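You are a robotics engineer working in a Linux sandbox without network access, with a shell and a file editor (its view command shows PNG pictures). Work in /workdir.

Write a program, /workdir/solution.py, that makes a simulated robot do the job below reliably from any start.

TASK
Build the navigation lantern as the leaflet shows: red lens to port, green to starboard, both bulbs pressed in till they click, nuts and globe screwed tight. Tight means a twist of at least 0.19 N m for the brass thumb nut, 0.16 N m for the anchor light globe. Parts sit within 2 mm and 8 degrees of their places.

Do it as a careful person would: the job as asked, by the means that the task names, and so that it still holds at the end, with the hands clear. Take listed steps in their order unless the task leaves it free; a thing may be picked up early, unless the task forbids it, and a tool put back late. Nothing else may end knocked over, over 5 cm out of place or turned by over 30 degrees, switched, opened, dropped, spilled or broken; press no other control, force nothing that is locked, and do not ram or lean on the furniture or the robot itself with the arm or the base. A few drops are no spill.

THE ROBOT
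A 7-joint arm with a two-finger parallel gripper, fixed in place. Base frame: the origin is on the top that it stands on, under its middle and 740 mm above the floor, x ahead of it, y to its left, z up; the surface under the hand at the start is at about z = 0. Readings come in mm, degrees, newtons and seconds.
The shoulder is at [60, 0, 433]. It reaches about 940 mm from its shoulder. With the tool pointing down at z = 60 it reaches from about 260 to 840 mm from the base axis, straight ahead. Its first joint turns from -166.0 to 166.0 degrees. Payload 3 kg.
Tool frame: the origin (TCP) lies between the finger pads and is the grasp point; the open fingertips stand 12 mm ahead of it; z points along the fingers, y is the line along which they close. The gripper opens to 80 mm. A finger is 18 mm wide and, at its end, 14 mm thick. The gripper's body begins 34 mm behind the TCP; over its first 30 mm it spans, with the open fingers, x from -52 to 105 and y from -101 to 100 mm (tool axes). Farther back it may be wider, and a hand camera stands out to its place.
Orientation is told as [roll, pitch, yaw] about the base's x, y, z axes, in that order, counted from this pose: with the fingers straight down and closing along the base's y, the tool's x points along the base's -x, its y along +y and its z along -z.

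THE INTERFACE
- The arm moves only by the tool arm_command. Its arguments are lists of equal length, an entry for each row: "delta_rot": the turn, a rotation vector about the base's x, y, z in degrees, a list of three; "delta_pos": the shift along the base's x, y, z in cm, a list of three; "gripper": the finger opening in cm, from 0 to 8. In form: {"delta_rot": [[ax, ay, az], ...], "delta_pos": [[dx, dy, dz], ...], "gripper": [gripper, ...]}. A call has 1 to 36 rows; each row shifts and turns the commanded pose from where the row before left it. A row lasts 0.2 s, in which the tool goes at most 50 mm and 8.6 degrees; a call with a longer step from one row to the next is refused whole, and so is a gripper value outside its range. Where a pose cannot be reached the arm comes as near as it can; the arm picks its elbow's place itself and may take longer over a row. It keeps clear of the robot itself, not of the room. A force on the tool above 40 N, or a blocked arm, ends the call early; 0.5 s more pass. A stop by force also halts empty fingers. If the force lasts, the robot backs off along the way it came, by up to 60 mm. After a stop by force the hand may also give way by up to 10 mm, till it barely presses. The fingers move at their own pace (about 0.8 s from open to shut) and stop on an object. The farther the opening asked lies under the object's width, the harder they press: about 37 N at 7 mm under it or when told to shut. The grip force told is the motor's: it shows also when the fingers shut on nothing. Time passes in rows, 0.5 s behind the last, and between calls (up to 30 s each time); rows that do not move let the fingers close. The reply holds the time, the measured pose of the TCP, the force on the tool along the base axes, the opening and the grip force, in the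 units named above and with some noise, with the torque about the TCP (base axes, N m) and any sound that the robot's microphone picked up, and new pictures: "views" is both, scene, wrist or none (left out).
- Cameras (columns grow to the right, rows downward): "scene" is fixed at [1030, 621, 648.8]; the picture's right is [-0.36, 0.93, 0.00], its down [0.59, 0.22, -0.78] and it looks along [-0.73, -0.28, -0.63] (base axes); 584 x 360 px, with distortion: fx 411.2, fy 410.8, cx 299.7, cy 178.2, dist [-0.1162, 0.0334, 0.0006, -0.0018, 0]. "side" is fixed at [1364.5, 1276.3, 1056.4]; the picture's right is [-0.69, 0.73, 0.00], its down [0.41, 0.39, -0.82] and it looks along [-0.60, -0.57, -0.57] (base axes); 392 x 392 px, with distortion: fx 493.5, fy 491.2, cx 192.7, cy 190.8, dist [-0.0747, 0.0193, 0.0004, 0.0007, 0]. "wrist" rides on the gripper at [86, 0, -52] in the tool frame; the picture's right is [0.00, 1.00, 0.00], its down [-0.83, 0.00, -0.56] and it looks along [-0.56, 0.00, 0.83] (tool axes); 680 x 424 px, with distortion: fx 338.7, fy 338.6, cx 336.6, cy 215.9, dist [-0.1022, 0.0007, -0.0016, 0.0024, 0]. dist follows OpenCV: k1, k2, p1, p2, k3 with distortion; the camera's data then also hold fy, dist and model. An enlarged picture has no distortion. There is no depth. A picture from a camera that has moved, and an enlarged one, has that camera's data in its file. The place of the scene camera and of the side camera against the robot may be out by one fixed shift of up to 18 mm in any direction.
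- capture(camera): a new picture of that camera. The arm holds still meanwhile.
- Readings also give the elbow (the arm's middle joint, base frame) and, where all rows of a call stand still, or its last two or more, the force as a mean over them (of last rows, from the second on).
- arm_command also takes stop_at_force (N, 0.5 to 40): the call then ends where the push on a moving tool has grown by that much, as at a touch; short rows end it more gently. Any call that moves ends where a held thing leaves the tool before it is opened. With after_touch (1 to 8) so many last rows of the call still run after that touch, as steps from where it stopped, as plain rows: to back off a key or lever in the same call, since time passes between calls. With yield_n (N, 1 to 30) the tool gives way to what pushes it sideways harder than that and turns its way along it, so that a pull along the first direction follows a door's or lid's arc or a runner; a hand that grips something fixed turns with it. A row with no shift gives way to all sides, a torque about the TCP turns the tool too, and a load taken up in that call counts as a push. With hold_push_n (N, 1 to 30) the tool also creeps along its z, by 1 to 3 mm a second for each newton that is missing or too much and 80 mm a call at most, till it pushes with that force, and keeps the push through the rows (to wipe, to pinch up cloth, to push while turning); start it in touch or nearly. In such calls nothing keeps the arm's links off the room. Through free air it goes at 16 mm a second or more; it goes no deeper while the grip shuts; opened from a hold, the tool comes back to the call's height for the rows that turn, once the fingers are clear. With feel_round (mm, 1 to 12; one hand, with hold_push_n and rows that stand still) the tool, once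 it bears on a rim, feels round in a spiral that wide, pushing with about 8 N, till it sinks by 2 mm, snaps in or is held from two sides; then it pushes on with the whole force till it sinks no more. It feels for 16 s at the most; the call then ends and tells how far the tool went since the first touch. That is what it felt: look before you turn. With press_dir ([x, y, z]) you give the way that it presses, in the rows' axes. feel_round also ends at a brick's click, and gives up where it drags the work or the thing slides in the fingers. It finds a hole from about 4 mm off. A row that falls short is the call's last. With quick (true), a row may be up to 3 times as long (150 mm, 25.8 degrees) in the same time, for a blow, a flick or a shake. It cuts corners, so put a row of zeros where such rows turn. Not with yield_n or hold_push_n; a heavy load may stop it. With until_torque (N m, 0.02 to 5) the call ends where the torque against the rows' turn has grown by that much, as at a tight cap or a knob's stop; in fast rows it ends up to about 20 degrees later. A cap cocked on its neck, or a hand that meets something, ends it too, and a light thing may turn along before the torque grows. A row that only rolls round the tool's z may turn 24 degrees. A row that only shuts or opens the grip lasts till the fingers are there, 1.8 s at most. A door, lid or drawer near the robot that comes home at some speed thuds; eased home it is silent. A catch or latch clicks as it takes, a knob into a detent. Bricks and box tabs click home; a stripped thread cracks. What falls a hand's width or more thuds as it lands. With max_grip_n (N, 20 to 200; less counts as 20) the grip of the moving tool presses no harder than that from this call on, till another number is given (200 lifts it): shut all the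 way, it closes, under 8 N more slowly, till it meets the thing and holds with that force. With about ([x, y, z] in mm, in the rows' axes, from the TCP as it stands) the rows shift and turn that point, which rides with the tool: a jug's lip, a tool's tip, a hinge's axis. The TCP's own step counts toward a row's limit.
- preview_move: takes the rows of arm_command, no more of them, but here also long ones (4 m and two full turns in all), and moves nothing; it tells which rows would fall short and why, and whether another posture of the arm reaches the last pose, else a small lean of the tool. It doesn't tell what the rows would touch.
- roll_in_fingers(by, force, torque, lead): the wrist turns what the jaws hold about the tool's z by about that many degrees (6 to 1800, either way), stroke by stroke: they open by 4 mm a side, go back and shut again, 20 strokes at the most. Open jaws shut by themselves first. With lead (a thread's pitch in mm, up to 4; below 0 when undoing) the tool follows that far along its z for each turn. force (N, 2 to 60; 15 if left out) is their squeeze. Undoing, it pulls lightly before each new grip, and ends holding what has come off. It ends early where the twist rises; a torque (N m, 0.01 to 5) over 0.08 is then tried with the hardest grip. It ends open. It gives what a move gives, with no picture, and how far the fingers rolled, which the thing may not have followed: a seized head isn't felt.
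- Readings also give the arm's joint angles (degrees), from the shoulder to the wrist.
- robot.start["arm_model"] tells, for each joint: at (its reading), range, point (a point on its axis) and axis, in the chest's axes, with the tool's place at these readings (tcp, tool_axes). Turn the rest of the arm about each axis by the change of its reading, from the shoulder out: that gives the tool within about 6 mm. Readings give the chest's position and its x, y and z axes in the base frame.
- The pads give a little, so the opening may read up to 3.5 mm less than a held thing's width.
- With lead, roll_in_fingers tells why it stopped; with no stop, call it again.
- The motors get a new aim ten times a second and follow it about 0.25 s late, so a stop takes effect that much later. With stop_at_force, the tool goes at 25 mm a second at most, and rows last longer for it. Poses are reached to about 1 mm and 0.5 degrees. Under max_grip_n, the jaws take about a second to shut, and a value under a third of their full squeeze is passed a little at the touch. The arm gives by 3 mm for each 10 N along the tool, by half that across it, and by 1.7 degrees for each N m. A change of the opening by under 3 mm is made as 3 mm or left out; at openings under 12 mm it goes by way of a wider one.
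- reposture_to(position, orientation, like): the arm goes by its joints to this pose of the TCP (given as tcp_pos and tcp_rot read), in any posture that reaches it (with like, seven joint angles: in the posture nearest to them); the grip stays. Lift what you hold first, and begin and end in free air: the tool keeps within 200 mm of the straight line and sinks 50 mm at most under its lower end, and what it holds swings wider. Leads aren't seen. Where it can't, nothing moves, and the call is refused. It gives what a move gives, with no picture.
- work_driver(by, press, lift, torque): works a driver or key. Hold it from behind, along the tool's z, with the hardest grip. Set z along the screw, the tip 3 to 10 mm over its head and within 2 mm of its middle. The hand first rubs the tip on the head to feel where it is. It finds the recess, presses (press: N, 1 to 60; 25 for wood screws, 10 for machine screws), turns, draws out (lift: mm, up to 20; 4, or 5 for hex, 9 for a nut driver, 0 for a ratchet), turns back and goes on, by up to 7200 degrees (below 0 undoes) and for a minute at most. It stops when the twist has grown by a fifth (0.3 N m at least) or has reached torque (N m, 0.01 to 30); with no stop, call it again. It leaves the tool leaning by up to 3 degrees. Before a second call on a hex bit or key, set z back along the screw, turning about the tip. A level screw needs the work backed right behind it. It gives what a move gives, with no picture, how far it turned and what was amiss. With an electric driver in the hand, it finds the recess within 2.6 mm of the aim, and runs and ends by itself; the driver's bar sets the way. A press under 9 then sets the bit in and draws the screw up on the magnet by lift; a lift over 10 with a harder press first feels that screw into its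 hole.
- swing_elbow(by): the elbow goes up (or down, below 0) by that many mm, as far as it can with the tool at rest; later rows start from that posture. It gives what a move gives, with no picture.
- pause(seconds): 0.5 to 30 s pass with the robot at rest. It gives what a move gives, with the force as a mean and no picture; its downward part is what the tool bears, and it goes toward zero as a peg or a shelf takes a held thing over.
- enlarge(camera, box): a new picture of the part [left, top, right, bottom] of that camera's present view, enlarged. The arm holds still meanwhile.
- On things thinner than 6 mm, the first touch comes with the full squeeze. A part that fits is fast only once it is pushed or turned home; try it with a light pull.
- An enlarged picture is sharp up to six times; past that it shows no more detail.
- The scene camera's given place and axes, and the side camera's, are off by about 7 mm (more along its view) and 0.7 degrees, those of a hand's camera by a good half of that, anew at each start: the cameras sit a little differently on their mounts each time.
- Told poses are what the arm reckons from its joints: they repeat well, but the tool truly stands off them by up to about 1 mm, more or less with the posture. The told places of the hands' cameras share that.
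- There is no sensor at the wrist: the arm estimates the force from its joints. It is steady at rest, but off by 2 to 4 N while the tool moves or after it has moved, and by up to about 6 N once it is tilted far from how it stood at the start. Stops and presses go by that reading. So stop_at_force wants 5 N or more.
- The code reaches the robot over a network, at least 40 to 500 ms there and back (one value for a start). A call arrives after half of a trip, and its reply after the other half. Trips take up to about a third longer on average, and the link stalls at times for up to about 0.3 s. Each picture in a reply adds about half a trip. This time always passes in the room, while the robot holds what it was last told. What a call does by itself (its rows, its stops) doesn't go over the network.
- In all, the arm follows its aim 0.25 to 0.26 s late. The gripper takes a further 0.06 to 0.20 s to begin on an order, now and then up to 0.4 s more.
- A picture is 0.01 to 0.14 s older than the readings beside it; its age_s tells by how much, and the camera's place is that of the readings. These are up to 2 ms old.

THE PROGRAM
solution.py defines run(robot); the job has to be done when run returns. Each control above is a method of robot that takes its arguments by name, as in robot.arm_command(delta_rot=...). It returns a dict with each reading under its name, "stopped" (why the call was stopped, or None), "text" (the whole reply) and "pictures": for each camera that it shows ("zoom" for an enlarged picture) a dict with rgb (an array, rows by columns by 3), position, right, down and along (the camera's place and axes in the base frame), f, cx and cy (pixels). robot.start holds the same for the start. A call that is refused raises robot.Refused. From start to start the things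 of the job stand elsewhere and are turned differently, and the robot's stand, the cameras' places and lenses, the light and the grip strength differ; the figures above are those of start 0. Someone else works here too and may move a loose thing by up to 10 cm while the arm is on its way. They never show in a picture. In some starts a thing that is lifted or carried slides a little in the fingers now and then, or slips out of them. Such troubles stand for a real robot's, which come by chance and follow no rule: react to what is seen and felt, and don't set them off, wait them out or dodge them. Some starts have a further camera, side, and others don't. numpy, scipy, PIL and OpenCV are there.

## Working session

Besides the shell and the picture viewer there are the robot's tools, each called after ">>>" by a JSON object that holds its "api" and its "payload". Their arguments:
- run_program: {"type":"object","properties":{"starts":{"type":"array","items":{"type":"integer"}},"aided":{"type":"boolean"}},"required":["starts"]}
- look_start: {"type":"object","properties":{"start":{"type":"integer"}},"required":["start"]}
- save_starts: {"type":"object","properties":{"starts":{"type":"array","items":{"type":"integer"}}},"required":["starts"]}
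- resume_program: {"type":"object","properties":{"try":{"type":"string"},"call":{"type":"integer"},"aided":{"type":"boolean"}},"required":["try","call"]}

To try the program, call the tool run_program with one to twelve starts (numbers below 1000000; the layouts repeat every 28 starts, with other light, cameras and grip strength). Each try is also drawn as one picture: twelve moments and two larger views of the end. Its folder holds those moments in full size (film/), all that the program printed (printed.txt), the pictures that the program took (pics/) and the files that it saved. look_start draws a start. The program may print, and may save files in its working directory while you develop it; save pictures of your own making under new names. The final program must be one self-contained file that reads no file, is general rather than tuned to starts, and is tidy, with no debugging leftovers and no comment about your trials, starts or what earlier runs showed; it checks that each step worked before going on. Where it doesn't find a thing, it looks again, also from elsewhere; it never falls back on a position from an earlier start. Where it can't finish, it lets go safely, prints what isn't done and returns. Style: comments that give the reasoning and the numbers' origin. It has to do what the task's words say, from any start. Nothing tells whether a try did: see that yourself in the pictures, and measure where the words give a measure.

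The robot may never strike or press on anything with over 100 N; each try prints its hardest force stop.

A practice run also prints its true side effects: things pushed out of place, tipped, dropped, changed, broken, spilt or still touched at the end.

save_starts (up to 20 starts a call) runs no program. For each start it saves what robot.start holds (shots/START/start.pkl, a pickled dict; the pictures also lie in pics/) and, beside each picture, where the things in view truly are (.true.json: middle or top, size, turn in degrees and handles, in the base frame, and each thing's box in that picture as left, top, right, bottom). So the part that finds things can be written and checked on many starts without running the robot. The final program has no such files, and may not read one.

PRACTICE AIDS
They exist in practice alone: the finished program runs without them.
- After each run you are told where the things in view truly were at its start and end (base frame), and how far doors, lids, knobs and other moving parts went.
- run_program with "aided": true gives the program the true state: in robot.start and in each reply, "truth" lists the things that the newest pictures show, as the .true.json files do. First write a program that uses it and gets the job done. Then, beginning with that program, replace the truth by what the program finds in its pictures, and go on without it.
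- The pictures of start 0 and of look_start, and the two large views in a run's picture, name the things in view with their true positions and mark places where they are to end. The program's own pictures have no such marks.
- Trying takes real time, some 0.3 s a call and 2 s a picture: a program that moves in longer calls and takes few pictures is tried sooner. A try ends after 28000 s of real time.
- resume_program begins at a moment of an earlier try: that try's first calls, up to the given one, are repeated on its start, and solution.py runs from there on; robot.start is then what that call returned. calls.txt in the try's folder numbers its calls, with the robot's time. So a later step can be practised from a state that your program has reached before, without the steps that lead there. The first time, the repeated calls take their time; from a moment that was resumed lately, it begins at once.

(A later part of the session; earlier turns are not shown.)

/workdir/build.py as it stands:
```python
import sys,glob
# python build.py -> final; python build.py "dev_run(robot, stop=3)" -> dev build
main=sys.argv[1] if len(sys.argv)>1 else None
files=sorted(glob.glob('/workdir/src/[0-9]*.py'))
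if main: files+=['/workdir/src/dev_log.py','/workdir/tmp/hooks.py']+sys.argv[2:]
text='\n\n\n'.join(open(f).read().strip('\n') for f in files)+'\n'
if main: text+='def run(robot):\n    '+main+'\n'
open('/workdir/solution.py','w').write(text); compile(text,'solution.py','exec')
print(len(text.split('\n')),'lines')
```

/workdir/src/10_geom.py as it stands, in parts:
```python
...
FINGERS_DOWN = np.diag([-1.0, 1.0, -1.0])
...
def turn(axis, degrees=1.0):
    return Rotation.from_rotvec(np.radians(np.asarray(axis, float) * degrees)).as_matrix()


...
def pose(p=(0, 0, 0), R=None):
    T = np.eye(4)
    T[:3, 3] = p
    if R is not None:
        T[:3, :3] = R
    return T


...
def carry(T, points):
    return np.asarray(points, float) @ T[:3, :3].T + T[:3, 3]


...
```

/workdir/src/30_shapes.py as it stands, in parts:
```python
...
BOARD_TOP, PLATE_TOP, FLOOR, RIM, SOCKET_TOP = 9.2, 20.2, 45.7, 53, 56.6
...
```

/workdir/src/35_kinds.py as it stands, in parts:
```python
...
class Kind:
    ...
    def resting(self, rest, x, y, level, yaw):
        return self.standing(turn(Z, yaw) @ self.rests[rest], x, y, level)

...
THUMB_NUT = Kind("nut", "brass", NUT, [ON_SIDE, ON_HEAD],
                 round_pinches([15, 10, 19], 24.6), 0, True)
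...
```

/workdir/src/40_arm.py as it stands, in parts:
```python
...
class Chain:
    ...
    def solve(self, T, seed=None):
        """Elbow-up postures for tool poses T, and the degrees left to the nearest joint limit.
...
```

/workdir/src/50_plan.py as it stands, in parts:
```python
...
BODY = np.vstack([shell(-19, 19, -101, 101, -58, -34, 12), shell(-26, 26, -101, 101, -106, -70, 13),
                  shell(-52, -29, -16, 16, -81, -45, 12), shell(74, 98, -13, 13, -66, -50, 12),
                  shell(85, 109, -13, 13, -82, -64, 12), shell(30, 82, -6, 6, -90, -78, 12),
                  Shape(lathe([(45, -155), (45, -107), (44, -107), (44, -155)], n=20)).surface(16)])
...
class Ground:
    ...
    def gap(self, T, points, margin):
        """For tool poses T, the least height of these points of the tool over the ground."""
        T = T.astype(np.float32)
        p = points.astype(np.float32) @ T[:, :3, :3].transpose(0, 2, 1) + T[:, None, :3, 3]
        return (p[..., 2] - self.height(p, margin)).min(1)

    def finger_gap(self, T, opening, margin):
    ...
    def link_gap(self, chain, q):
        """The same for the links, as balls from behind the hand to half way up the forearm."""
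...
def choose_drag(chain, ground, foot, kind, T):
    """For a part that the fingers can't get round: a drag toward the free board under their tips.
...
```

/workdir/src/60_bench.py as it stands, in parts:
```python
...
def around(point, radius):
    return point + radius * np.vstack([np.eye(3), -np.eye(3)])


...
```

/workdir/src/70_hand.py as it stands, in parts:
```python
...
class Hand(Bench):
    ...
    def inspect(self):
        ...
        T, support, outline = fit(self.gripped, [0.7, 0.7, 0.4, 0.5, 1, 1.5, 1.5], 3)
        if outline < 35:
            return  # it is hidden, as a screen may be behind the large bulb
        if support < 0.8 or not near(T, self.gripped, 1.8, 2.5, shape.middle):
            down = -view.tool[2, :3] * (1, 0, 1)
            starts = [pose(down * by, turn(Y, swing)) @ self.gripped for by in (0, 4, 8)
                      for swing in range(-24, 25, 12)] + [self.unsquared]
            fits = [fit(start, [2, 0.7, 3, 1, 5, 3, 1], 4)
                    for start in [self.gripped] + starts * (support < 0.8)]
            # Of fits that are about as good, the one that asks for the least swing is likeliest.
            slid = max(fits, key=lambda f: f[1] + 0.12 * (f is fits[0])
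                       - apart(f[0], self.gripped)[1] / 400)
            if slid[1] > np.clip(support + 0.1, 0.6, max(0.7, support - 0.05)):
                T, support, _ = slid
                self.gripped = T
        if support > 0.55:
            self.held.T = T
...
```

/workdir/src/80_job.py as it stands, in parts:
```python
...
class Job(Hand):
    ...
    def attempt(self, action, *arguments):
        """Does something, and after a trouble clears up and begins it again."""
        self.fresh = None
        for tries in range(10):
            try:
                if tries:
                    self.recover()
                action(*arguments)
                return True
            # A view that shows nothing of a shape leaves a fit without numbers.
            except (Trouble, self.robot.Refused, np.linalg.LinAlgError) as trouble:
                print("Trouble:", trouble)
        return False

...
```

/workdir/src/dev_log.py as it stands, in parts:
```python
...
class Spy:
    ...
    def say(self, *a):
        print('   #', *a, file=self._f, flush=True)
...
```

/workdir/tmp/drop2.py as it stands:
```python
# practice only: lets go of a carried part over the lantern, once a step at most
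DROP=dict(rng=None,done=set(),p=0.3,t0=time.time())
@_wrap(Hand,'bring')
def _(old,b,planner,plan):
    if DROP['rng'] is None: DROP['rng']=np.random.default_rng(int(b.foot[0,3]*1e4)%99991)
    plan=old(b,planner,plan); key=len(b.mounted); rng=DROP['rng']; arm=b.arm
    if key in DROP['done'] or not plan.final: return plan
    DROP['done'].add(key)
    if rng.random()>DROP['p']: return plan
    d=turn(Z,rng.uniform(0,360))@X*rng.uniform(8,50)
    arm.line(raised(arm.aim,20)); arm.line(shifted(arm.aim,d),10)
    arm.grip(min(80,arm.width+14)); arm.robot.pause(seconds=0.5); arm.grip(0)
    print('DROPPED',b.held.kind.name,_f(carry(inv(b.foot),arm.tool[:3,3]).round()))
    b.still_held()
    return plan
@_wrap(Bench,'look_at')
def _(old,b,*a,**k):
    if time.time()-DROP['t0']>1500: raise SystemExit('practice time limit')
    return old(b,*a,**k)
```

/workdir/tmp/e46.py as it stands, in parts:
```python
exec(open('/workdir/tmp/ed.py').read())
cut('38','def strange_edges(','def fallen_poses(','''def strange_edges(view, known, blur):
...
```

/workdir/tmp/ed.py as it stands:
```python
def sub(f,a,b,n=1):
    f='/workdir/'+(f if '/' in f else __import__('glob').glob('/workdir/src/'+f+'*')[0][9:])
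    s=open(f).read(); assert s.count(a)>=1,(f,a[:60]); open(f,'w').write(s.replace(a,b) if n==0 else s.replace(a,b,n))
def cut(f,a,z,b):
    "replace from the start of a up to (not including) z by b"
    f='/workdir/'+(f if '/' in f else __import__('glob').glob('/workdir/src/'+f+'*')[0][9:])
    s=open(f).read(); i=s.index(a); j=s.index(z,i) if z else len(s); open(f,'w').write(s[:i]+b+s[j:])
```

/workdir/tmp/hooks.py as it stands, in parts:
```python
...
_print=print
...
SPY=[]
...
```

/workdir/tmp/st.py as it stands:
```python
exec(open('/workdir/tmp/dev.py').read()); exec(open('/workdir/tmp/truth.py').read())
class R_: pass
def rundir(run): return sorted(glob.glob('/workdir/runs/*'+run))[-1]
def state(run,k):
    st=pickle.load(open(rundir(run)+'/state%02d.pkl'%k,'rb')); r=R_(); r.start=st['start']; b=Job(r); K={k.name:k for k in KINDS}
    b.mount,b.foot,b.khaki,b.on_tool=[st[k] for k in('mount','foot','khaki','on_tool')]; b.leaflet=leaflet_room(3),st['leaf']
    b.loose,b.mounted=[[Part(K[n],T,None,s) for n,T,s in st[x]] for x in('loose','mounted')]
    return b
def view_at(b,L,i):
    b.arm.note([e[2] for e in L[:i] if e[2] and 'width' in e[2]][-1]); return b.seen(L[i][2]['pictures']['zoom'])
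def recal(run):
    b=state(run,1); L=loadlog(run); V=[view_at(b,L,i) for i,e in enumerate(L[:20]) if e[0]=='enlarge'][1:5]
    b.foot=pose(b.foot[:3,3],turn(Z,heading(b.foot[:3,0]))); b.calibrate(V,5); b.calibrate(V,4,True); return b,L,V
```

```bash
cd /workdir && python - <<'E'
exec(open('tmp/ed.py').read())
sub('70_hand',"for start in [self.gripped] + starts * (support < 0.8)]","for start in [self.gripped] + (starts if support < 0.8 else [])]")
sub('80_job',"""            # A view that shows nothing of a shape leaves a fit without numbers.
            except (Trouble, self.robot.Refused, np.linalg.LinAlgError) as trouble:
""","""            # Besides a Trouble, this may be a refused call or a fit that a poor view left without
            # numbers. None of them may end the program with a part still in the hand.
            except Exception as trouble:
""")
E
cat >> tmp/hooks.py <<'E'
def print(*a,**k):
    _print(*a,**k)
    if 'file' not in k and SPY:
        SPY[0].say('>>',*a)
        if len(a)>1 and isinstance(a[1],Exception) and not isinstance(a[1],Trouble):
            tb=traceback.extract_tb(a[1].__traceback__)[-1]; _print('  BUG?',type(a[1]).__name__,tb.name,tb.lineno); SPY[0].say(''.join(traceback.format_exception(a[1])))
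E
cat src/50_plan.py
```

```text
# ---------------------------------------------------------------------------------------------
# Room for the hand
# ---------------------------------------------------------------------------------------------

def shell(x0, x1, y0, y1, z0, z1, step):
    """Points on a box's faces, at most step apart."""
    ticks = [np.linspace(a, b, int(np.ceil((b - a) / step)) + 1)
             for a, b in ((x0, x1), (y0, y1), (z0, z1))]
    grid = np.stack(np.meshgrid(*ticks), -1).reshape(-1, 3)
    return grid[(np.isclose(grid, [x0, y0, z0]) | np.isclose(grid, [x1, y1, z1])).any(1)]


# The hand in the tool's frame, from its data sheet and from pictures of it. A finger is given
# from its pad outward.
FINGER = np.vstack([shell(-9, 9, 0, 14, -6, 12, 4.7), shell(-9, 9, 0, 20, -16, -11, 5),
                    shell(-10, 10, 0, 26, -33, -21, 5.3)])
BODY = np.vstack([shell(-19, 19, -101, 101, -58, -34, 12), shell(-26, 26, -101, 101, -106, -70, 13),
                  shell(-52, -29, -16, 16, -81, -45, 12), shell(74, 98, -13, 13, -66, -50, 12),
                  shell(85, 109, -13, 13, -82, -64, 12), shell(30, 82, -6, 6, -90, -78, 12),
                  Shape(lathe([(45, -155), (45, -107), (44, -107), (44, -155)], n=20)).surface(16)])
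LINK_RADIUS = 60.0  # the wrist's and the forearm's
# The robot's own mounting plate and base. With the margins below, the hand stays as far from
# them as the arm keeps by itself.
STAND = Shape(block(-194, 148, -131, 217, 0, 106) + block(-100, 60, -85, 85, 0, 240)
              + moved(lathe([(0, 0), (100, 0), (100, 300), (0, 300)], n=16), pose([60, 0, 0])))


class Ground:
    """The height of what stands on the table, on a millimetre grid round the foot.

    All is taken as solid down to the table, so the way straight up is always free.
    """

    CORNER, SIZE = np.array([-520, -720]), (1440, 1000)

    def __init__(self, foot, solids):
        self.to_grid = shifted(inv(foot), -np.r_[self.CORNER, 0])
        self.bare = np.zeros(self.SIZE, np.float32)
        for triangles in solids:
            self.draw(triangles)
        self.layers = {}

    def draw(self, triangles):
        q = carry(self.to_grid, triangles)
        low = np.clip(q[..., :2].min((0, 1)) - 1, 0, self.SIZE[::-1]).astype(int)
        high = np.clip(q[..., :2].max((0, 1)) + 2, 0, self.SIZE[::-1]).astype(int)
        patch = self.bare[low[1]:high[1], low[0]:high[0]]
        if patch.size:
            new, tops = np.zeros_like(patch), triangles[..., 2].max(1)
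            corners = np.round((q[..., :2] - low) * 8).astype(np.int32)
            for k in np.argsort(tops):
                cv2.fillConvexPoly(new, corners[k], float(tops[k]), shift=3)
            np.maximum(patch, new, out=patch)

    def with_more(self, triangles):
        other = copy.copy(self)
        other.bare, other.layers = self.bare.copy(), {}
        other.draw(triangles)
        return other

    def height(self, points, margin):
        """The highest thing within margin mm of each point, measured level."""
        cell = max(1, margin // 6)
        if margin not in self.layers:
            coarse = cv2.dilate(self.bare, np.ones((cell, cell)), anchor=(0, 0))[::cell, ::cell]
            self.layers[margin] = cv2.dilate(coarse, disc(margin // cell))
        layer, A = self.layers[margin], self.to_grid.astype(points.dtype)
        u, v = (((points @ A[i, :3] + A[i, 3] + 0.5) / cell).astype(np.int32) for i in (0, 1))
        return layer[v.clip(0, layer.shape[0] - 1), u.clip(0, layer.shape[1] - 1)]

    def gap(self, T, points, margin):
        """For tool poses T, the least height of these points of the tool over the ground."""
        T = T.astype(np.float32)
        p = points.astype(np.float32) @ T[:, :3, :3].transpose(0, 2, 1) + T[:, None, :3, 3]
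        return (p[..., 2] - self.height(p, margin)).min(1)

    def finger_gap(self, T, opening, margin):
        half = np.broadcast_to(opening, len(T))[:, None] / 2 * T[:, :3, 1]
        gaps = []
        for side in (1, -1):
            U = T.copy()
            U[:, :3, 3] += side * half
            gaps.append(self.gap(U, FINGER * (1, side, 1), margin))
        return np.minimum(*gaps)

    def link_gap(self, chain, q):
        """The same for the links, as balls from behind the hand to half way up the forearm."""
        points, _, T = chain.forward(q)
        balls = [T[:, :3, 3] - 195 * T[:, :3, 2]]
        balls += [points[:, 4] + s * (points[:, 3] - points[:, 4]) for s in (0, 0.2, 0.4, 0.6)]
        p = np.stack(balls, 1)
        return np.min([p[..., 2] - self.height(p, int(r * LINK_RADIUS)) - h * LINK_RADIUS
                       for r, h in ((0.5, 1.0), (0.8, 0.87), (1.0, 0.6))], 0).min(1)


TALLEST = BOARD_TOP + 57  # the globe's top, as it stands on the board
HOVER = 60.0  # the hand comes straight down from this high, and looks first
NEAR_BASE = 185.0  # nearer to the first axis than this, the open fingers may meet the base
TIP_GAP = 1.2  # between the fingertips and the board: what the arm and the camera err in height


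def raised(T, by):
    T = np.array(T)
    T[..., 2, 3] += by
    return T


def tilt_cost(T):
    tilt = np.degrees(np.arccos(np.clip(-T[..., 2, 2], -1, 1)))
    return np.where(tilt < 72, tilt / 30 + (tilt / 40) ** 2, np.inf)


def rate(chain, ground, T, opening, wanted=True):
    """A cost for each tool pose, infinite where it is out of reach or touches; and its posture."""
    cost, q = np.full(len(T), np.inf), np.zeros((len(T), 7))
    opening = np.broadcast_to(opening, len(T))
    k = np.flatnonzero((tilt_cost(T) < np.inf) & wanted)
    k = k[ground.gap(T[k], BODY[::9], 7) > 3]
    k = k[ground.finger_gap(T[k], opening[k], 2) > 0.9]
    k = k[ground.gap(T[k], BODY, 7) > 3]
    if len(k):
        q[k], room = chain.solve(T[k])
        room = np.minimum(room, chain.solve(raised(T[k], 15), q[k])[1] + 1)
        good = (room > 2) & (ground.link_gap(chain, q[k]) > 3)
        k, room = k[good], room[good]
        cost[k] = (np.maximum(0, 12 - room) / 4 + (ground.finger_gap(T[k], opening[k], 4) < 0.9)
                   + (ground.gap(T[k], BODY, 14) < 8) + tilt_cost(T[k]))
    return cost, q


def way_is_free(chain, ground, q0, q1, opening, load, narrow):
    """Whether the hand, and the points of a load in it, pass clear from posture q0 to q1."""
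    q = np.linspace(q0, q1, int(np.abs(q1 - q0).max() / 1.5) + 3)
    T, margin = chain.forward(q)[2], 6 if narrow else 14
    gaps = [ground.finger_gap(T, opening, margin), ground.gap(T, BODY, margin),
            ground.link_gap(chain, q)]
    # A loose part may have been put anywhere since it was seen: keep over the tallest.
    lowest = FINGER
    if load is not None:
        gaps.append(ground.gap(T, load, margin))
        lowest = np.vstack([FINGER, load])
    high = (T[:, 2, :3] @ lowest.T + T[:, 2, 3:]).min() > TALLEST
    return np.min(gaps) > 4 if narrow else np.min(gaps) > 10 and high


def column(chain, T, q):
    """The poses above T, 15 mm apart, as high as the arm reaches; and their postures.

    Near the robot the hand draws away from its base once it is over the loose parts. Where the
    elbow can't fold or stretch enough, the hand leans by as little as will do.
    """
    out = (T[:3, 3] - chain.points[0]) * (1, 1, 0)
    rise = np.arange(15, 460, 15)
    needed = max(0, NEAR_BASE - np.linalg.norm(out))
    away = np.minimum(rise, T[2, 3] + rise - TALLEST - 15).clip(0, needed)
    places = T[:3, 3] + rise[:, None] * Z + away[:, None] * unit(out)
    turns = [turn(unit(np.cross(Z, out)), lean) @ T[:3, :3]
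             for lean in (0, 5, -5, 10, -10, 15, -15, 20, -20)]
    poses = np.array([[pose(p, R) for R in turns] for p in places])
    # In rows the arm swings its elbow as it needs, so either its posture or the plain one will do.
    (kept, room), (plain, plain_room) = chain.solve(poses, q), chain.solve(poses)
    postures = np.where(room[:, None] > 1, kept, plain).reshape(len(poses), -1, 7)
    good = np.maximum(room, plain_room).reshape(len(poses), -1) > 1
    level = np.arange(np.argmin(np.r_[good.any(1), False]))
    lean = good.argmax(1)[level]
    return [T, *poses[level, lean]], [q, *postures[level, lean]]


def above(chain, T, q, rise):
    """The pose of that column which is at least so high above T, and its posture."""
    poses, postures = column(chain, T, q)
    k = min(int(np.ceil(rise / 15)), len(poses) - 1)
    return poses[k], postures[k]


def find_way(chain, ground, ends, postures, opening, load):
    """The lowest free way between two poses: straight up, across by the joints, straight down.

    Gives the poses on the way up, the posture in which to arrive, and the poses on the way down.
    """
    (up, leave), (down, arrive) = (column(chain, T, q) for T, q in zip(ends, postures))
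    levels = sorted(itertools.product(range(len(up)), range(len(down))), key=sum)
    # Where the arm can't rise well clear of all, a narrow way has to do, and then the highest.
    for narrow in (False, True):
        for i, j in levels[::-1] if narrow else levels:
            step = up[i][2, 3] - down[j][2, 3]
            if abs(step) < 8 or (i == 0 or j == len(down) - 1) and step > 0 or (
                    j == 0 or i == len(up) - 1) and step < 0:
                if way_is_free(chain, ground, leave[i], arrive[j], opening, load, narrow):
                    return up[:i + 1], arrive[j], down[j::-1]
    return None


# ---------------------------------------------------------------------------------------------
# Choosing a grasp
# ---------------------------------------------------------------------------------------------

# reach is the tool's pose in the part's frame as the fingers come down, and grasp the same once
# they have shut and squared the part. target is the part's pose at the end. A carry that is not
# final only sets the part down where, or how, it can be taken better.
Carry = namedtuple("Carry", "cost reach grasp opening width touch pick_q final target put put_q",
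                   defaults=(None, None, None))


def release_for(width):
    return np.clip(width + 8, 12, 80)


def variants(square, awkward):
    """Ways to depart from square grasps: for each its grasp's index, a turn and a shift.

    Awkward ones stand off square, so that the part turns as the fingers shut, or hold back, so
    that only the pads' ends take it.
    """
    k, closing, none = np.arange(len(square)), square[:, :3, 1], np.zeros((len(square), 3))
    # Where a part lies at a slant, only level fingers get down to its lower edge.
    slant = (abs(closing[:, 2]) > 0.07) & (abs(closing[:, 2]) < 0.35)
    level = np.degrees(np.cross(closing, unit(closing * (1, 1, 0))))
    ways = [(k, none, none), (k[slant], level[slant], none[slant])]
    if awkward:
        ways += [(k, none + side * a * Z, none) for a in (7, 15, 30, 45) for side in (-1, 1)]
        ways += [(k, none, by * np.cross(closing, Z)) for by in (-7, -4, 4, 7)]
    return map(np.concatenate, zip(*ways))


def list_picks(chain, ground, kind, T, awkward=False):
    """The grasps that are possible on a part at T, as carries without a target, best first."""
    # A picture leaves the part's height open by a millimetre or so, but it rests on the ground.
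    corners = carry(T, kind.shape.corners)
    T = raised(T, np.clip((ground.height(corners, 0) - corners[:, 2]).max(), -1.5, 1.5))
    k = np.flatnonzero(tilt_cost(T @ kind.grasps) < np.inf)
    i, swing, shift = variants(T @ kind.grasps[k], awkward)
    k, off, back = k[i], np.linalg.norm(swing, axis=1), np.linalg.norm(shift, axis=1)
    square = T @ kind.grasps[k]
    square[:, :3, 3] += shift
    tools = square.copy()
    tools[:, :3, :3] = turn(swing) @ square[:, :3, :3]
    # 6 mm a side allow for what the camera and the arm err; 3 mm where that doesn't fit.
    crowded = ground.with_more(carry(T, kind.shape.triangles))
    span = kind.widths[k] + np.sin(np.radians(off)) * np.where(kind.widths[k] < 10, 18, 12)
    wide, narrow = (np.clip(span + 2 * gap, 12, 80) for gap in (6, 3))
    wide_gap, narrow_gap = (crowded.finger_gap(tools, w, 2) for w in (wide, narrow))
    tight = wide_gap < np.minimum(narrow_gap - 2, 0)
    opening = np.where(tight, narrow, wide)
    # On a low part the hand stays up by as much as its fingertips need.
    lift = np.maximum(0, TIP_GAP - np.where(tight, narrow_gap, wide_gap))
    cost, q = rate(chain, crowded, raised(tools, lift), opening, lift < 15)
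    cost += kind.costs[k] + lift / 4 + off / 8 + back / 3 + 2 * tight
    final = kind.final[k] & (lift < 3) & (off + back == 0)
    good = cost < np.inf
    width, square, tools, opening, lift, cost, q, final = (
        v[good] for v in (kind.widths[k], square, tools, opening, lift, cost, q, final))
    # On a very low one the fingertips go down till they touch.
    touch = (lift > 0) & (kind.bite(inv(T) @ raised(tools, lift))[1] < 4)
    reach, grasp = (inv(T) @ raised(t, lift - TIP_GAP * touch) for t in (tools, square))
    sides, bite = kind.bite(reach)
    good = bite > (3.5 if kind.turned and not awkward else 1.2)
    good &= (sides.max(0) < opening / 2 - 1.5) & (abs(kind.bite(grasp)[0].sum(0) - width) < 2)
    good &= ground.finger_gap(raised(tools, lift), width, 1) > 0.5
    cost += np.maximum(0, 6 - bite) / 2 + touch
    return [Carry(cost[i], reach[i], grasp[i], opening[i], width[i], touch[i], q[i], final[i])
            for i in np.argsort(cost) if good[i]]


def put_poses(targets, pick):
    """The tool's poses that bring a part to these targets."""
    # What is laid on its side needs no squaring: it can be let go just as it was taken.
    tools = targets @ (pick.grasp if targets[0, 2, 2] > 0.9 else pick.reach)
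    # The part is lowered till it touches, so the fingertips may stay a little higher.
    return raised(tools, 0 if pick.final else 2 * TIP_GAP)


def list_puts(chain, ground, picks, targets_for):
    """The carries that take one of these picks to one of its targets, best first."""
    found, best = [], np.inf
    for pick in picks:
        if pick.cost > best:
            continue
        targets, extra = targets_for(pick)
        tools = put_poses(targets, pick)
        cost, q = rate(chain, ground, tools, release_for(pick.width))
        cost += pick.cost + extra + np.abs(q - pick.pick_q).max(1) / 200
        found += [pick._replace(cost=cost[i], target=targets[i], put=tools[i], put_q=q[i])
                  for i in np.flatnonzero(cost < np.inf)]
        best = min(best, cost.min())
    return sorted(found, key=lambda c: c.cost)


def varied(carries, count):
    """The first few carries whose targets differ clearly from each other."""
    kept = []
    for c in carries:
        gaps = (untwist(inv(c.target) @ k.target) for k in kept)
        if all(np.linalg.norm(g[:3]) > 90 or np.linalg.norm(g[3:]) > 50 for g in gaps):
            kept.append(c)
            yield c
        if len(kept) == count:
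            return


def free_spots(chain, ground, foot, near):
    """Clear places on the board within easy reach, near a point but not at it; and their costs."""
    x, y = np.meshgrid(np.arange(BOARD[0] + 40, BOARD[1] - 39, 10),
                       np.arange(BOARD[2] + 40, BOARD[3] - 39, 10))
    p = carry(foot, np.c_[x.ravel(), y.ravel(), np.full(x.size, BOARD_TOP)])
    level = foot[2, 3] + BOARD_TOP + 1
    reach = np.linalg.norm((p - chain.points[0])[:, :2], axis=1)
    p = p[(ground.height(p, 42) < level) & (reach > 320) & (reach < 730)]
    way = np.linalg.norm((p - near)[:, :2], axis=1)
    cost = way / 300 + (way < 45) + (ground.height(p, 60) > level) + (ground.height(p, 130) > 90)
    keep = []
    for i in np.argsort(cost):
        if not keep or np.linalg.norm(p[keep] - p[i], axis=1).min() > 35:
            keep.append(i)
    return p[keep], cost[keep]


def set_downs(chain, ground, kind, picks, rest, spots, spot_cost):
    """The carries that leave the part on a free spot, resting in the given way."""
    yaws = range(0, 360, 20)
    targets = np.array([kind.resting(rest, *p, yaw) for p in spots for yaw in yaws])

    def targets_for(pick):
        # A round part lies on any side: take the one that faces away from the hand.
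        roll = -heading(pick.grasp[:3, 2]) if kind.turned and rest else 0
        return targets @ pose(R=turn(Z, roll)), np.repeat(spot_cost, len(yaws))

    def clear(pick):
        tools = put_poses(targets_for(pick)[0][:len(yaws)], pick)
        return ((ground.finger_gap(tools, release_for(pick.width), 2) > 0.9)
                & (ground.gap(tools, BODY[::9], 7) > 3)).any()

    least = [p.cost + tilt_cost(targets_for(p)[0][0] @ p.grasp) for p in picks]
    usable = (picks[i]._replace(final=False) for i in np.argsort(least) if least[i] < np.inf)
    return list_puts(chain, ground, itertools.islice(filter(clear, usable), 12), targets_for)


def tumbles(chain, ground, kind, pick, spots, spot_cost):
    """For a part so held that it can't be set down squarely: the carries that lower it till it
    touches, and leave it to settle. Nearly upright is best; else it should lie as low as it can.
    """
    turns = [turn(Z, yaw) @ turn([roll, lean, 0]) @ FINGERS_DOWN @ pick.grasp[:3, :3].T
             for yaw in range(0, 360, 45) for lean in range(-60, 61, 20) for roll in (-30, 0, 30)]
    targets = np.array([kind.standing(R, *p) for p in spots[:4] for R in turns])
    cost = (targets[:, 2, :3] @ kind.shape.middle + targets[:, 2, 3]) / 4 - 8 * targets[:, 2, 2]
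    cost += np.repeat(spot_cost[:4], len(turns))
    return list_puts(chain, ground, [pick._replace(final=False)], lambda _: (targets, cost))


def choose_drag(chain, ground, foot, kind, T):
    """For a part that the fingers can't get round: a drag toward the free board under their tips.

    Gives the tool's pose and posture with the tips on the part, and the shift; or None.
    """
    cloud, middle = carry(T, kind.cloud), carry(T, kind.shape.middle)
    top = cloud[cloud[:, 2] > cloud[:, 2].max() - 1]
    places = np.vstack([top[np.linalg.norm(top - p, axis=1).argmin()] for p in around(middle, 7)])
    # A leaning finger bears on the edge of its end.
    tools = np.array([pose(p, turn(Z, yaw) @ FINGERS_DOWN @ turn(Y, lean))
                      @ pose([9 * np.sign(lean), 0, -12]) for p in places
                      for yaw in range(0, 360, 15) for lean in range(-60, 61, 15)])
    first, q = rate(chain, ground, tools, 0)
    spots, best = free_spots(chain, ground, foot, middle)[0], (np.inf, None)
    for shift in turn(np.outer(range(0, 360, 15), Z)) @ X * 45:
        blocked = [(ground.height(cloud + s * shift, 0) > cloud[:, 2] + 1.5).sum()
                   for s in np.linspace(0, 1, 10)]
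        cost = first + np.linalg.norm(spots - middle - shift, axis=1).min(initial=999) / 3
        for s in (0.25, 0.5, 0.75, 1):
            wanted = (cost < best[0]) & (max(blocked) <= blocked[0])
            cost += rate(chain, ground, pose(s * shift) @ tools, 0, wanted)[0] / 4
        if cost.min() < best[0]:
            best = cost.min(), (tools[cost.argmin()], q[cost.argmin()], shift)
    return best[1]


def choose_carry(chain, ground, foot, kind, T, seats, picks=None, stops=3):
    """The next carry on the way from pose T to one of the seats, with that many stops at most."""
    picks = list_picks(chain, ground, kind, T) if picks is None else picks
    if kind.rest_of(T) == 0:
        direct = list_puts(chain, ground, [p for p in picks if p.final], lambda pick: (seats, 0))
        if direct:
            return direct[0]
    if not stops or not picks:
        return None
    spots, spot_cost = free_spots(chain, ground, foot, carry(T, kind.shape.middle))
    # Upright at once if it can be done; else onto a side first, where it can be stood up.
    sides = [r for r, R in enumerate(kind.rests) if abs(R[2, 2]) < 0.5]
    for left in range(stops if len(spots) else 0):
        for rest in sides if left else [0]:
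            for option in varied(set_downs(chain, ground, kind, picks, rest, spots, spot_cost), 6):
                if choose_carry(chain, ground, foot, kind, option.target, seats, stops=left):
                    return option
    return None
```

```bash
cd /workdir && cat src/35_kinds.py; sed -n 1,105p src/30_shapes.py | grep -v '^$' | head -100
```

```text
Pinch = namedtuple("Pinch", "point closing width cost leans", defaults=[np.arange(-180, 180, 7.5)])


class Kind:
    """A kind of part: its shape, the ways it can rest and the ways the fingers can take it.

    The hand may come at a pinch from any side of its closing direction; lean is its angle from
    straight above the upright part. Only grasps that lean by most_lean or less can put the part
    in its place. turned says that it is round; usual are the rests in which it is mostly found.
    """

    def __init__(self, name, colours, shape, rests, pinches, most_lean, turned=False, usual=(0,)):
        self.name, self.colours = name, colours.split()
        self.shape, self.turned, self.usual = shape, turned, usual
        self.rests = [np.eye(3)] + rests
        found = []
        for point, closing, width, cost, leans in pinches:
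            for y in (unit(closing), -unit(closing)):
                level = abs(y[2]) < 0.5
                z = -Z if level else X
                for lean in leans:
                    found.append((pose(point, turn(y, lean) @ np.c_[np.cross(y, z), y, z]), width,
                                  cost, level and abs(lean) <= most_lean))
        self.grasps, self.widths, self.costs, self.final = map(np.array, zip(*found))
        self.cloud = shape.surface(2.5)

    def bite(self, G):
        """For tool poses G in the part's frame: how far to each side it reaches between the
        fingers, and how far inside the pads they first touch it (below zero: not with the pads).
        """
        G = G.astype(np.float32)
        x, y, z = ((self.cloud - G[:, None, :3, 3]) @ G[:, :3, :3]).transpose(2, 0, 1)
        # Behind the pads the fingers stand back by more than 2.5 mm.
        between = np.where((abs(x) < 9) & (z < 12), [y, -y] - 2.5 * (z < -10), -99)
        sides = between.max(2)
        inside = np.where(between > sides[..., None] - 0.7, np.minimum(9 - abs(x), 12 - abs(z)), -1)
        on_palm = ((abs(x) < 20) & (z < -31)).any(1)
        return sides, np.where(on_palm, -1, inside.max(2).min(0))

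    def fits(self, G, width):
        """Whether a grasp G is close to one that can put the part in its place."""
        same = self.grasps[self.final & (abs(self.widths - width) < 3)]
        return ((np.linalg.norm(same[:, :3, 3] - G[:3, 3], axis=1) < 9)
                & (same[:, :3, 2] @ G[:3, 2] > np.cos(np.radians(12)))).any()

    def standing(self, R, x, y, level):
        """The pose, turned by R, in which it touches this level with its middle over x, y."""
        middle = R @ self.shape.middle
        return pose([x - middle[0], y - middle[1], level - (self.shape.corners @ R[2]).min()], R)

    def resting(self, rest, x, y, level, yaw):
        return self.standing(turn(Z, yaw) @ self.rests[rest], x, y, level)

    def levelled(self, T):
        """The same pose; a round part that lies is taken to lie with its y level."""
        if self.turned and abs(T[2, 2]) < 0.9:
            return T @ pose(R=turn(Z, heading(-T[2, :3])))
        return T

    def is_odd(self, T):
        return self.rest_of(T) not in self.usual

    def rest_of(self, T):
        return int(np.argmax([self.levelled(T)[2, :3] @ R[2] for R in self.rests]))


def round_pinches(heights, width, cost=0):
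    return [Pinch([0, 0, z], turn(Z, a) @ Y, width, cost + 0.5 * k)
            for k, z in enumerate(heights) for a in range(0, 180, 15)]


def bulb_kind(name, base, body, length):
    pinches = round_pinches([length - 7], 2 * body) + [Pinch([0, 0, length / 2], Z, length, 2)]
    return Kind(name, "pale", bulb_shape(base, body, length), [ON_SIDE, ON_HEAD], pinches, 0, True,
                usual=(0, 1))


def lens_kind(name, colour, span):
    # By the wall, with the whole finger on it. The square pads turn a curved wall till it is in
    # line with their nearer side, so the hand must lean by well under 45 degrees.
    leans = np.arange(-37.5, 38, 7.5)
    pinches = [Pinch(turn(Z, a) @ [38, 0, 36], turn(Z, a) @ X, 4.5, abs(a) / 15, leans)
               for a in range(-40, 41, 10) if abs(a) < span / 2 - 15]
    # Or by the two ends, or by the top and the bottom.
    end = turn(Z, span / 2) @ [40, 0, 0]
    pinches += [Pinch([end[0], 0, z], Y, 2 * end[1], 2) for z in (32, 22)]
    pinches += [Pinch([38, 0, 22.5], Z, 45, 2)]
    return Kind(name, colour, lens_shape(span), [turn(Y, -90), ON_SIDE], pinches, 25)


ON_SIDE, ON_HEAD = turn(Y, 90), turn(Y, 180)
LARGE_BULB = bulb_kind("large bulb", 7.5, 12, 40)
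SMALL_BULB = bulb_kind("small bulb", 5.5, 9.2, 38)
RED_LENS = lens_kind("red lens", "red", 93)
GREEN_LENS = lens_kind("green lens", "green", 93)
STERN_LENS = lens_kind("stern lens", "pale", 115.9)
# A fallen screen is propped up by its flange: 5.4 mm over 24 mm is 13 degrees.
LIGHT_SCREEN = Kind("screen", "black", SCREEN,
                    [turn(X, 90) @ turn(Z, 13), turn(X, -90) @ turn(Z, -13), ON_SIDE],
                    [Pinch([-2.5, 0, 37], Y, 5, 0), Pinch([0, 0, 35], X, 27, 1.5),
                     Pinch([0, 0, 23], X, 27, 2), Pinch([2, 0, 22.7], Z, 45.4, 3)], 25)
LANTERN_DECK = Kind("deck", "black pale", DECK, [], round_pinches([19.5], 40), 0)
THUMB_NUT = Kind("nut", "brass", NUT, [ON_SIDE, ON_HEAD],
                 round_pinches([15, 10, 19], 24.6), 0, True)
# The globe is best taken by its glass, so that its wider cap rests on the pads if it slides.
ANCHOR_GLOBE = Kind("globe", "black pale", GLOBE, [ON_SIDE, ON_HEAD],
                    round_pinches([34], 50) + round_pinches([46, 8], 53, 1), 0, True)
LENSES = [RED_LENS, GREEN_LENS, STERN_LENS]
TOP_FOR_BOTTOM = pose([0, 0, 45], turn(X, 180))
KINDS = [LARGE_BULB, LIGHT_SCREEN, RED_LENS, GREEN_LENS, STERN_LENS, LANTERN_DECK, THUMB_NUT,
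         SMALL_BULB, ANCHOR_GLOBE]
# ---------------------------------------------------------------------------------------------
# The kit. Sizes are measured from enlarged pictures. A part's origin lies at its bottom, on its
# axis. The foot's frame has x to the bow, y to port and its origin on the table.
# ---------------------------------------------------------------------------------------------
BOARD_TOP, PLATE_TOP, FLOOR, RIM, SOCKET_TOP = 9.2, 20.2, 45.7, 53, 56.6
DECK_SEAT, DECK_TOP, STUD_TOP = 91.4, 96, 107
BOARD = (-190.0, 140.0, -420.0, 420.0)
SECTOR = 112.5  # the side lights' arc: screens and studs stand at this bearing from the bow
STUDS = [pose(R=turn(Z, a)) @ pose([57, 0, 0]) for a in (0, SECTOR, -SECTOR)]
SLOTS = [pose(R=turn(Z, a)) @ pose([31.75, 0, FLOOR]) for a in (0, SECTOR, -SECTOR)]
def bulb_shape(base, body, length):
    return Shape(lathe([(0, 0), (base - 1.2, 0), (base, 1.2), (base, 14), (body, 14),
                        (body, length - 2), (body - 2, length), (0, length)], n=24))
def lens_shape(span):
    return Shape(lathe([(39.2, 0), (40, 1), (40, 45), (36, 45), (36, 1), (36.8, 0)], span, 16))
def deck_shape():
    faces = lathe([(0, 0), (48, 0), (48, 3.2), (20, 3.2), (20, 17.5), (16.3, 17.5), (16.3, 3.2),
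                   (9.1, 3.2), (9.1, 16), (5.6, 16), (5.6, 3.2), (0, 3.2)], n=48)
    for stud in STUDS:
        faces += moved(lathe([(8, 0), (8, 3.9), (3.5, 3.9), (3.5, 0)], n=16), stud)
    return Shape(faces)
def foot_shape():
    faces = lathe([(0, 41), (48, 41), (48, FLOOR), (44, FLOOR), (44, RIM), (40.5, RIM),
                   (40.5, FLOOR), (35.5, FLOOR), (35.5, RIM), (32, RIM), (32, FLOOR), (0, FLOOR)])
    return Shape(faces + moved(SCREEN.faces, SLOTS[0]))
SCREEN = Shape(block(-13.5, 10.5, -2.5, 2.5, 0, 45.4) + block(10.5, 13.5, -2.5, 2.5, 0, 7.5)
               + block(10.5, 13.5, -7.9, 7.9, 7.5, 45.4))
NUT = Shape(lathe([(7, 0), (7, 5.4), (12.3, 5.4), (12.3, 15.4), (3.3, 15.4), (3.3, 0)]))
GLOBE = Shape(lathe([(21.2, 0), (26.6, 0), (26.6, 14.5), (25, 14.5), (25, 47), (26.4, 47),
                     (26.4, 51), (22, 53.2), (14, 55.1), (0, 56), (0, 47), (23, 47), (23, 14.5),
                     (21.2, 14.5)]))
DECK = deck_shape()
PLATE = Shape(block(-85, 85, -100, 100, PLATE_TOP - 0.1, PLATE_TOP))
LABELS = Shape([face for y in (-96.2, 54.2) for face in
                block(-61.3, -41.1, y, y + 42, PLATE_TOP + 0.5, PLATE_TOP + 0.51)])
LETTERS = Shape([face for x in (-83, 68) for face in
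                 block(x, x + 15, -28, 28, PLATE_TOP, PLATE_TOP + 0.5)])
FOOT = foot_shape()
SOCKET = Shape(lathe([(11.5, FLOOR), (11.5, SOCKET_TOP), (7.7, SOCKET_TOP), (7.7, FLOOR)], n=24))
POSTS = Shape([f for stud in STUDS for f in
               moved(lathe([(0, FLOOR), (3, FLOOR), (3, STUD_TOP), (0, STUD_TOP)], n=12), stud)])
PEDESTAL = Shape(lathe([(0, PLATE_TOP), (42, PLATE_TOP), (48, 41), (0, 41)], n=16)
                 + [f for stud in STUDS for f in moved(block(-12, 8, -8, 8, 39, FLOOR), stud)])
# The board carries wooden holders for the bulbs and the screens, and a wash basket stands off
# its port end.
RINGS = [(75, 170), (75, -320)]
RACKS = [(x - 6.5, x + 6.5, 152, 188, BOARD_TOP, 17) for x in (-20, -95)]
HOLDERS = Shape([f for rack in RACKS for f in block(*rack)] + [f for x, y in RINGS for f in moved(
    lathe([(15, BOARD_TOP), (15, 17), (8, 17), (8, BOARD_TOP)], n=16), pose([x, y, 0]))])
OVER_LANTERN = Shape(lathe([(0, 0), (75, 0), (75, 170), (0, 170)], n=16))  # room for a fallen part
BASKET = Shape(block(-184, 107, 441, 700, 0, 68))
STEPS = [(*BOARD, 0, BOARD_TOP), (-85, 85, -100, 100, BOARD_TOP, PLATE_TOP)]
BOARD_BLOCK, PLATE_BLOCK = (Shape(block(*step)) for step in STEPS)
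def level_at(x, y):
    """The height of table, board or plate at this place in the foot's frame."""
    return np.max([top * ((x > x0) & (x < x1) & (y > y0) & (y < y1))
                   for x0, x1, y0, y1, _, top in STEPS], 0)
def clearances(points):
    """How far a cloud in the foot's frame is from the table, each step and each holder."""
    x, y, z = points.T
    gaps = [z] + [np.max([x0 - x, x - x1, y0 - y, y - y1, z - top], 0)
                  for x0, x1, y0, y1, _, top in STEPS + RACKS]
    gaps += [np.maximum(np.hypot(x - a, y - b) - 15, z - 17) for a, b in RINGS]
    return np.min(gaps, 1)
def fingers(width):
    """The two fingers in the tool's frame, a little oversize, for what they hide."""
    faces = []
    for side in (pose(), pose(R=turn(Z, 180))):
        y = width / 2
        section = [(y, 13), (y, -40), (y + 28, -40), (y + 28, -24), (y + 15, -4), (y + 15, 13)]
        faces += moved(prism(section, -10.5, 10.5), side @ pose(R=np.c_[Y, Z, X]))
    return Shape(faces)
# The roots of the open fingers' black pads; toward their faces the pads are rounded.
PADS = Shape([face for y in (-48.8, 44) for face in block(-9.4, 9.6, y, y + 4.8, -5.1, 8.9)])
PAD_FACES = Shape([face for y in (-44.1, 42.9) for face in block(-9.7, 9.9, y, y + 1.2, -5.4, 9.2)])
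# The leaflet leans back at 60 degrees. Its origin is under its lower edge.
LEAFLET_TOP, LEAFLET_LEAN = 265, 0.575
LEAFLET = Shape(moved(prism([(0.7, 3), (0.8, 3), (151.4, LEAFLET_TOP), (151.3, LEAFLET_TOP)],
                            -210.5, 210.5), pose(R=turn(X, 90))))
def leaflet_room(wider):
    """The leaflet and the room under it, as steps."""
    return Shape([face for z in range(0, LEAFLET_TOP, 5) for face in
                  block(z * LEAFLET_LEAN - 2, 195, -211 - wider, 211 + wider, 0, z + 5)])
```

```bash
cd /workdir && grep -n '#' runs/037_start95/trace.txt | awk -F: '$1>0' | sed -n '/DROPPED/,$p' | cut -c1-200 | head -40; ls runs/037_start95/ | tail -30
```

```text
539:   # >> DROPPED nut [-44.0,30.0,161.0]
540:   # >> Trouble: the nut has left the fingers
547:   # notice 2.8s ['globe r0 [19.1,306.2,35.9] s1.8', 'nut r0 [10.7,372.9,16.1] s1.7'] gone ['globe', 'nut']
548:   # plan 0.2s nut cost 0.3 final True w25 o37 T0 tilt 0>0 to [448.2,301.1,95.5] r0
552:   # notice 1.1s ['nut r0 [10.7,373.1,17.2] s6.4'] gone ['nut']
559:   # inhand nut 0.92/152 [ 0.2 -0.   0.4  0.4 -1.1 -0.1] w 23.8 
563:   # inhand nut 0.89/152 [ 0.2 -0.   0.4  0.4 -1.  -0.3] w 23.8 
566:   # foot [-0.03  0.33 -0.02 -0.05  0.1   0.09]
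574:   # lower nut True off [0.2,0.3,6.7] calls 6
577:   # inhand nut 0.96/152 [ 0.7  0.1  0.6  0.1 -1.3  0.1] w 23.8 
578:   # put_in nut height 6.6 calls 11
585:   # foot [-0.03  0.35 -0.03 -0.03  0.03  0.09]
588:   # gap 5.40 sup 0.96
614:   # foot [ 0.98  0.04  0.04  0.1  -0.04  0.12]
617:   # gap 1.01 sup 0.88
628:   # foot [ 0.48  0.04  0.17  0.12  0.05 -0.  ]
631:   # gap 0.72 sup 1.00
632:   # DONE 9 put the port nut on t0 real 1416
633:   # STATE 10 call 480
637:   # notice 0.1s [] gone []
641:   # notice 0.1s [] gone []
645:   # notice 0.1s [] gone []
649:   # notice 0.5s ['nut r0 [441.6,318.4,27.6] s0.4'] gone []
654:   # notice 0.8s ['nut r1 [437.5,312.2,32.0] s1.4'] gone ['nut']
655:   # plan 0.3s nut None
656:   # plan 0.2s nut None
657:   # plan 0.3s nut None
658:   # plan 0.3s nut None
659:   # >> Trouble: the hand can't get at the nut
664:   # notice 1.0s ['nut r0 [439.0,317.0,27.7] s2.2'] gone ['nut']
665:   # plan 0.4s nut None
666:   # plan 0.3s nut None
667:   # plan 0.3s nut None
668:   # plan 0.3s nut None
669:   # >> Trouble: the hand can't get at the nut
674:   # notice 1.6s ['nut r0 [439.8,317.4,27.7] s1.9'] gone ['nut']
675:   # plan 0.4s nut None
676:   # plan 0.4s nut None
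677:   # plan 0.4s nut None
678:   # plan 0.4s nut None
o0480_gap.jpg
o0483_notice433.jpg
o0486_notice938.jpg
o0489_notice150.jpg
o0492_notice288.jpg
o0496_notice129.jpg
o0500_notice424.jpg
o0504_notice473.jpg
o0508_notice522.jpg
o0512_notice165.jpg
o0516_notice79.jpg
o0520_notice387.jpg
pics
printed.txt
ribs0171.npz
ribs0195.npz
ribs0228.npz
ribs0260.npz
solution.py
state01.pkl
state02.pkl
state03.pkl
state04.pkl
state05.pkl
state06.pkl
state07.pkl
state08.pkl
state09.pkl
state10.pkl
trace.txt
```

```bash
cd /workdir && python - <<'E'
import cv2,numpy as np
ims=[cv2.imread('runs/037_start95/'+n) for n in ('o0496_notice129.jpg','o0500_notice424.jpg','o0504_notice473.jpg','o0508_notice522.jpg')]
ims=[cv2.resize(i,(680,424)) for i in ims]
cv2.imwrite('tmp/m.png',np.vstack([np.hstack(ims[:2]),np.hstack(ims[2:])]))
E
```

```text
(no output)
```

View /workdir/tmp/m.png

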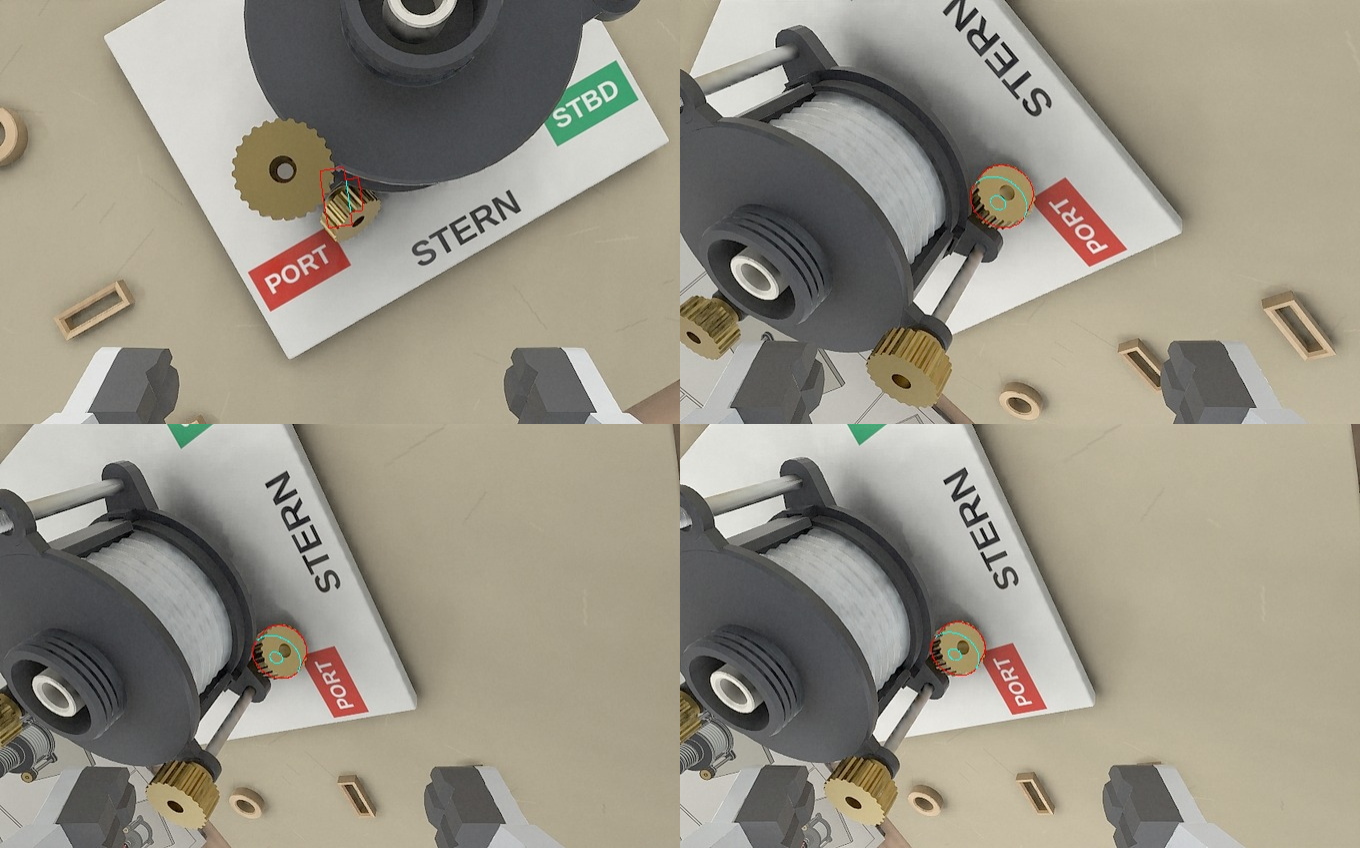

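```bash
cd /workdir && python build.py "dev_run(robot, stop=99)" tmp/drop2.py >/dev/null; cat tmp/dev.py | head -30; cat > tmp/q30.py <<'E'
exec(open('/workdir/tmp/st.py').read())
b=state('037_start95',10); kind=THUMB_NUT
T=kind.resting(0,439,317,PLATE_TOP,0); b.loose=[p for p in b.loose if p.kind is not kind]
ground=b.ground(); chain=b.chain
cloud, middle = carry(T, kind.cloud), carry(T, kind.shape.middle)
top = cloud[cloud[:, 2] > cloud[:, 2].max() - 1]
places = np.vstack([top[np.linalg.norm(top - p, axis=1).argmin()] for p in around(middle, 7)])
tools = np.array([pose(p, turn(Z, yaw) @ FINGERS_DOWN @ turn(Y, lean)) @ pose([9 * np.sign(lean), 0, -12]) for p in places for yaw in range(0, 360, 15) for lean in range(-60, 61, 15)])
f=ground.finger_gap(tools,0,2)>0.9; g=ground.gap(tools,BODY,7)>3
q,room=chain.solve(tools); l=ground.link_gap(chain,q)>3
print(len(tools),f.sum(),g.sum(),(f&g).sum(),(f&g&(room>2)).sum(),(f&g&(room>2)&l).sum())
for i in np.flatnonzero(f&g)[:12]: print(tools[i,:3,2].round(2),tools[i,:3,0].round(2),q[i].round(),room[i].round())
print(chain.low,chain.high)
print(choose_drag(chain,ground,b.foot,kind,T))
E
python tmp/q30.py
```

```text
import pickle,sys,glob,time
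for f in sorted(glob.glob('/workdir/src/[0-8]*.py')): exec(compile(open(f).read(),f,'exec'))
np.set_printoptions(precision=2,suppress=True,linewidth=170)
def overlay(view,items,gam=0.6,up=1):
    im=(255*(view.rgb/255.)**gam).astype(np.uint8)[...,::-1].copy()
    if up>1: im=cv2.resize(im,None,fx=up,fy=up,interpolation=cv2.INTER_CUBIC)
    for shape,Tc in items:
        try: P,al,rim=visible_edges(view,shape,Tc,count=500)
        except Exception as e: print(e); continue
        uv=(view.pixels(carry(Tc,P))+.5)*up-.5
        for (u,v),r in zip(uv,rim): im[min(int(round(v)),im.shape[0]-1),min(int(round(u)),im.shape[1]-1)]=(0,0,255) if r else (255,255,0)
    return im
def montage(ims,n,out='/workdir/tmp/m.png',labels=None,size=(680,424)):
    cs=[]
    for i,im in enumerate(ims):
        s=min(size[0]/im.shape[1],size[1]/im.shape[0])
        if abs(s-1)>.01: im=cv2.resize(im,(int(im.shape[1]*s),int(im.shape[0]*s)),interpolation=cv2.INTER_AREA if s<1 else cv2.INTER_CUBIC)
        c=np.zeros((size[1],size[0],3),np.uint8); c[:im.shape[0],:im.shape[1]]=im[:size[1],:size[0]]
        if labels: cv2.putText(c,str(labels[i]),(4,14),0,0.45,(255,0,255),1)
        cs.append(c)
    while len(cs)%n: cs.append(np.zeros_like(cs[0]))
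    cv2.imwrite(out,np.vstack([np.hstack(cs[i:i+n]) for i in range(0,len(cs),n)]))
def loadlog(run):
    import os
    if not os.path.exists(run): run=sorted(glob.glob('/workdir/runs/*'+run+'*'))[-1]
    out=[]
    with open(run+'/log.pkl','rb') as f:
        while True:
            try: e=pickle.load(f)
            except Exception: break
1296 0 48 0 0 0
[-164.  -99. -164.    6. -164.  -33. -209.] [164.  99. 164. 174. 164. 179. 119.]
None
```

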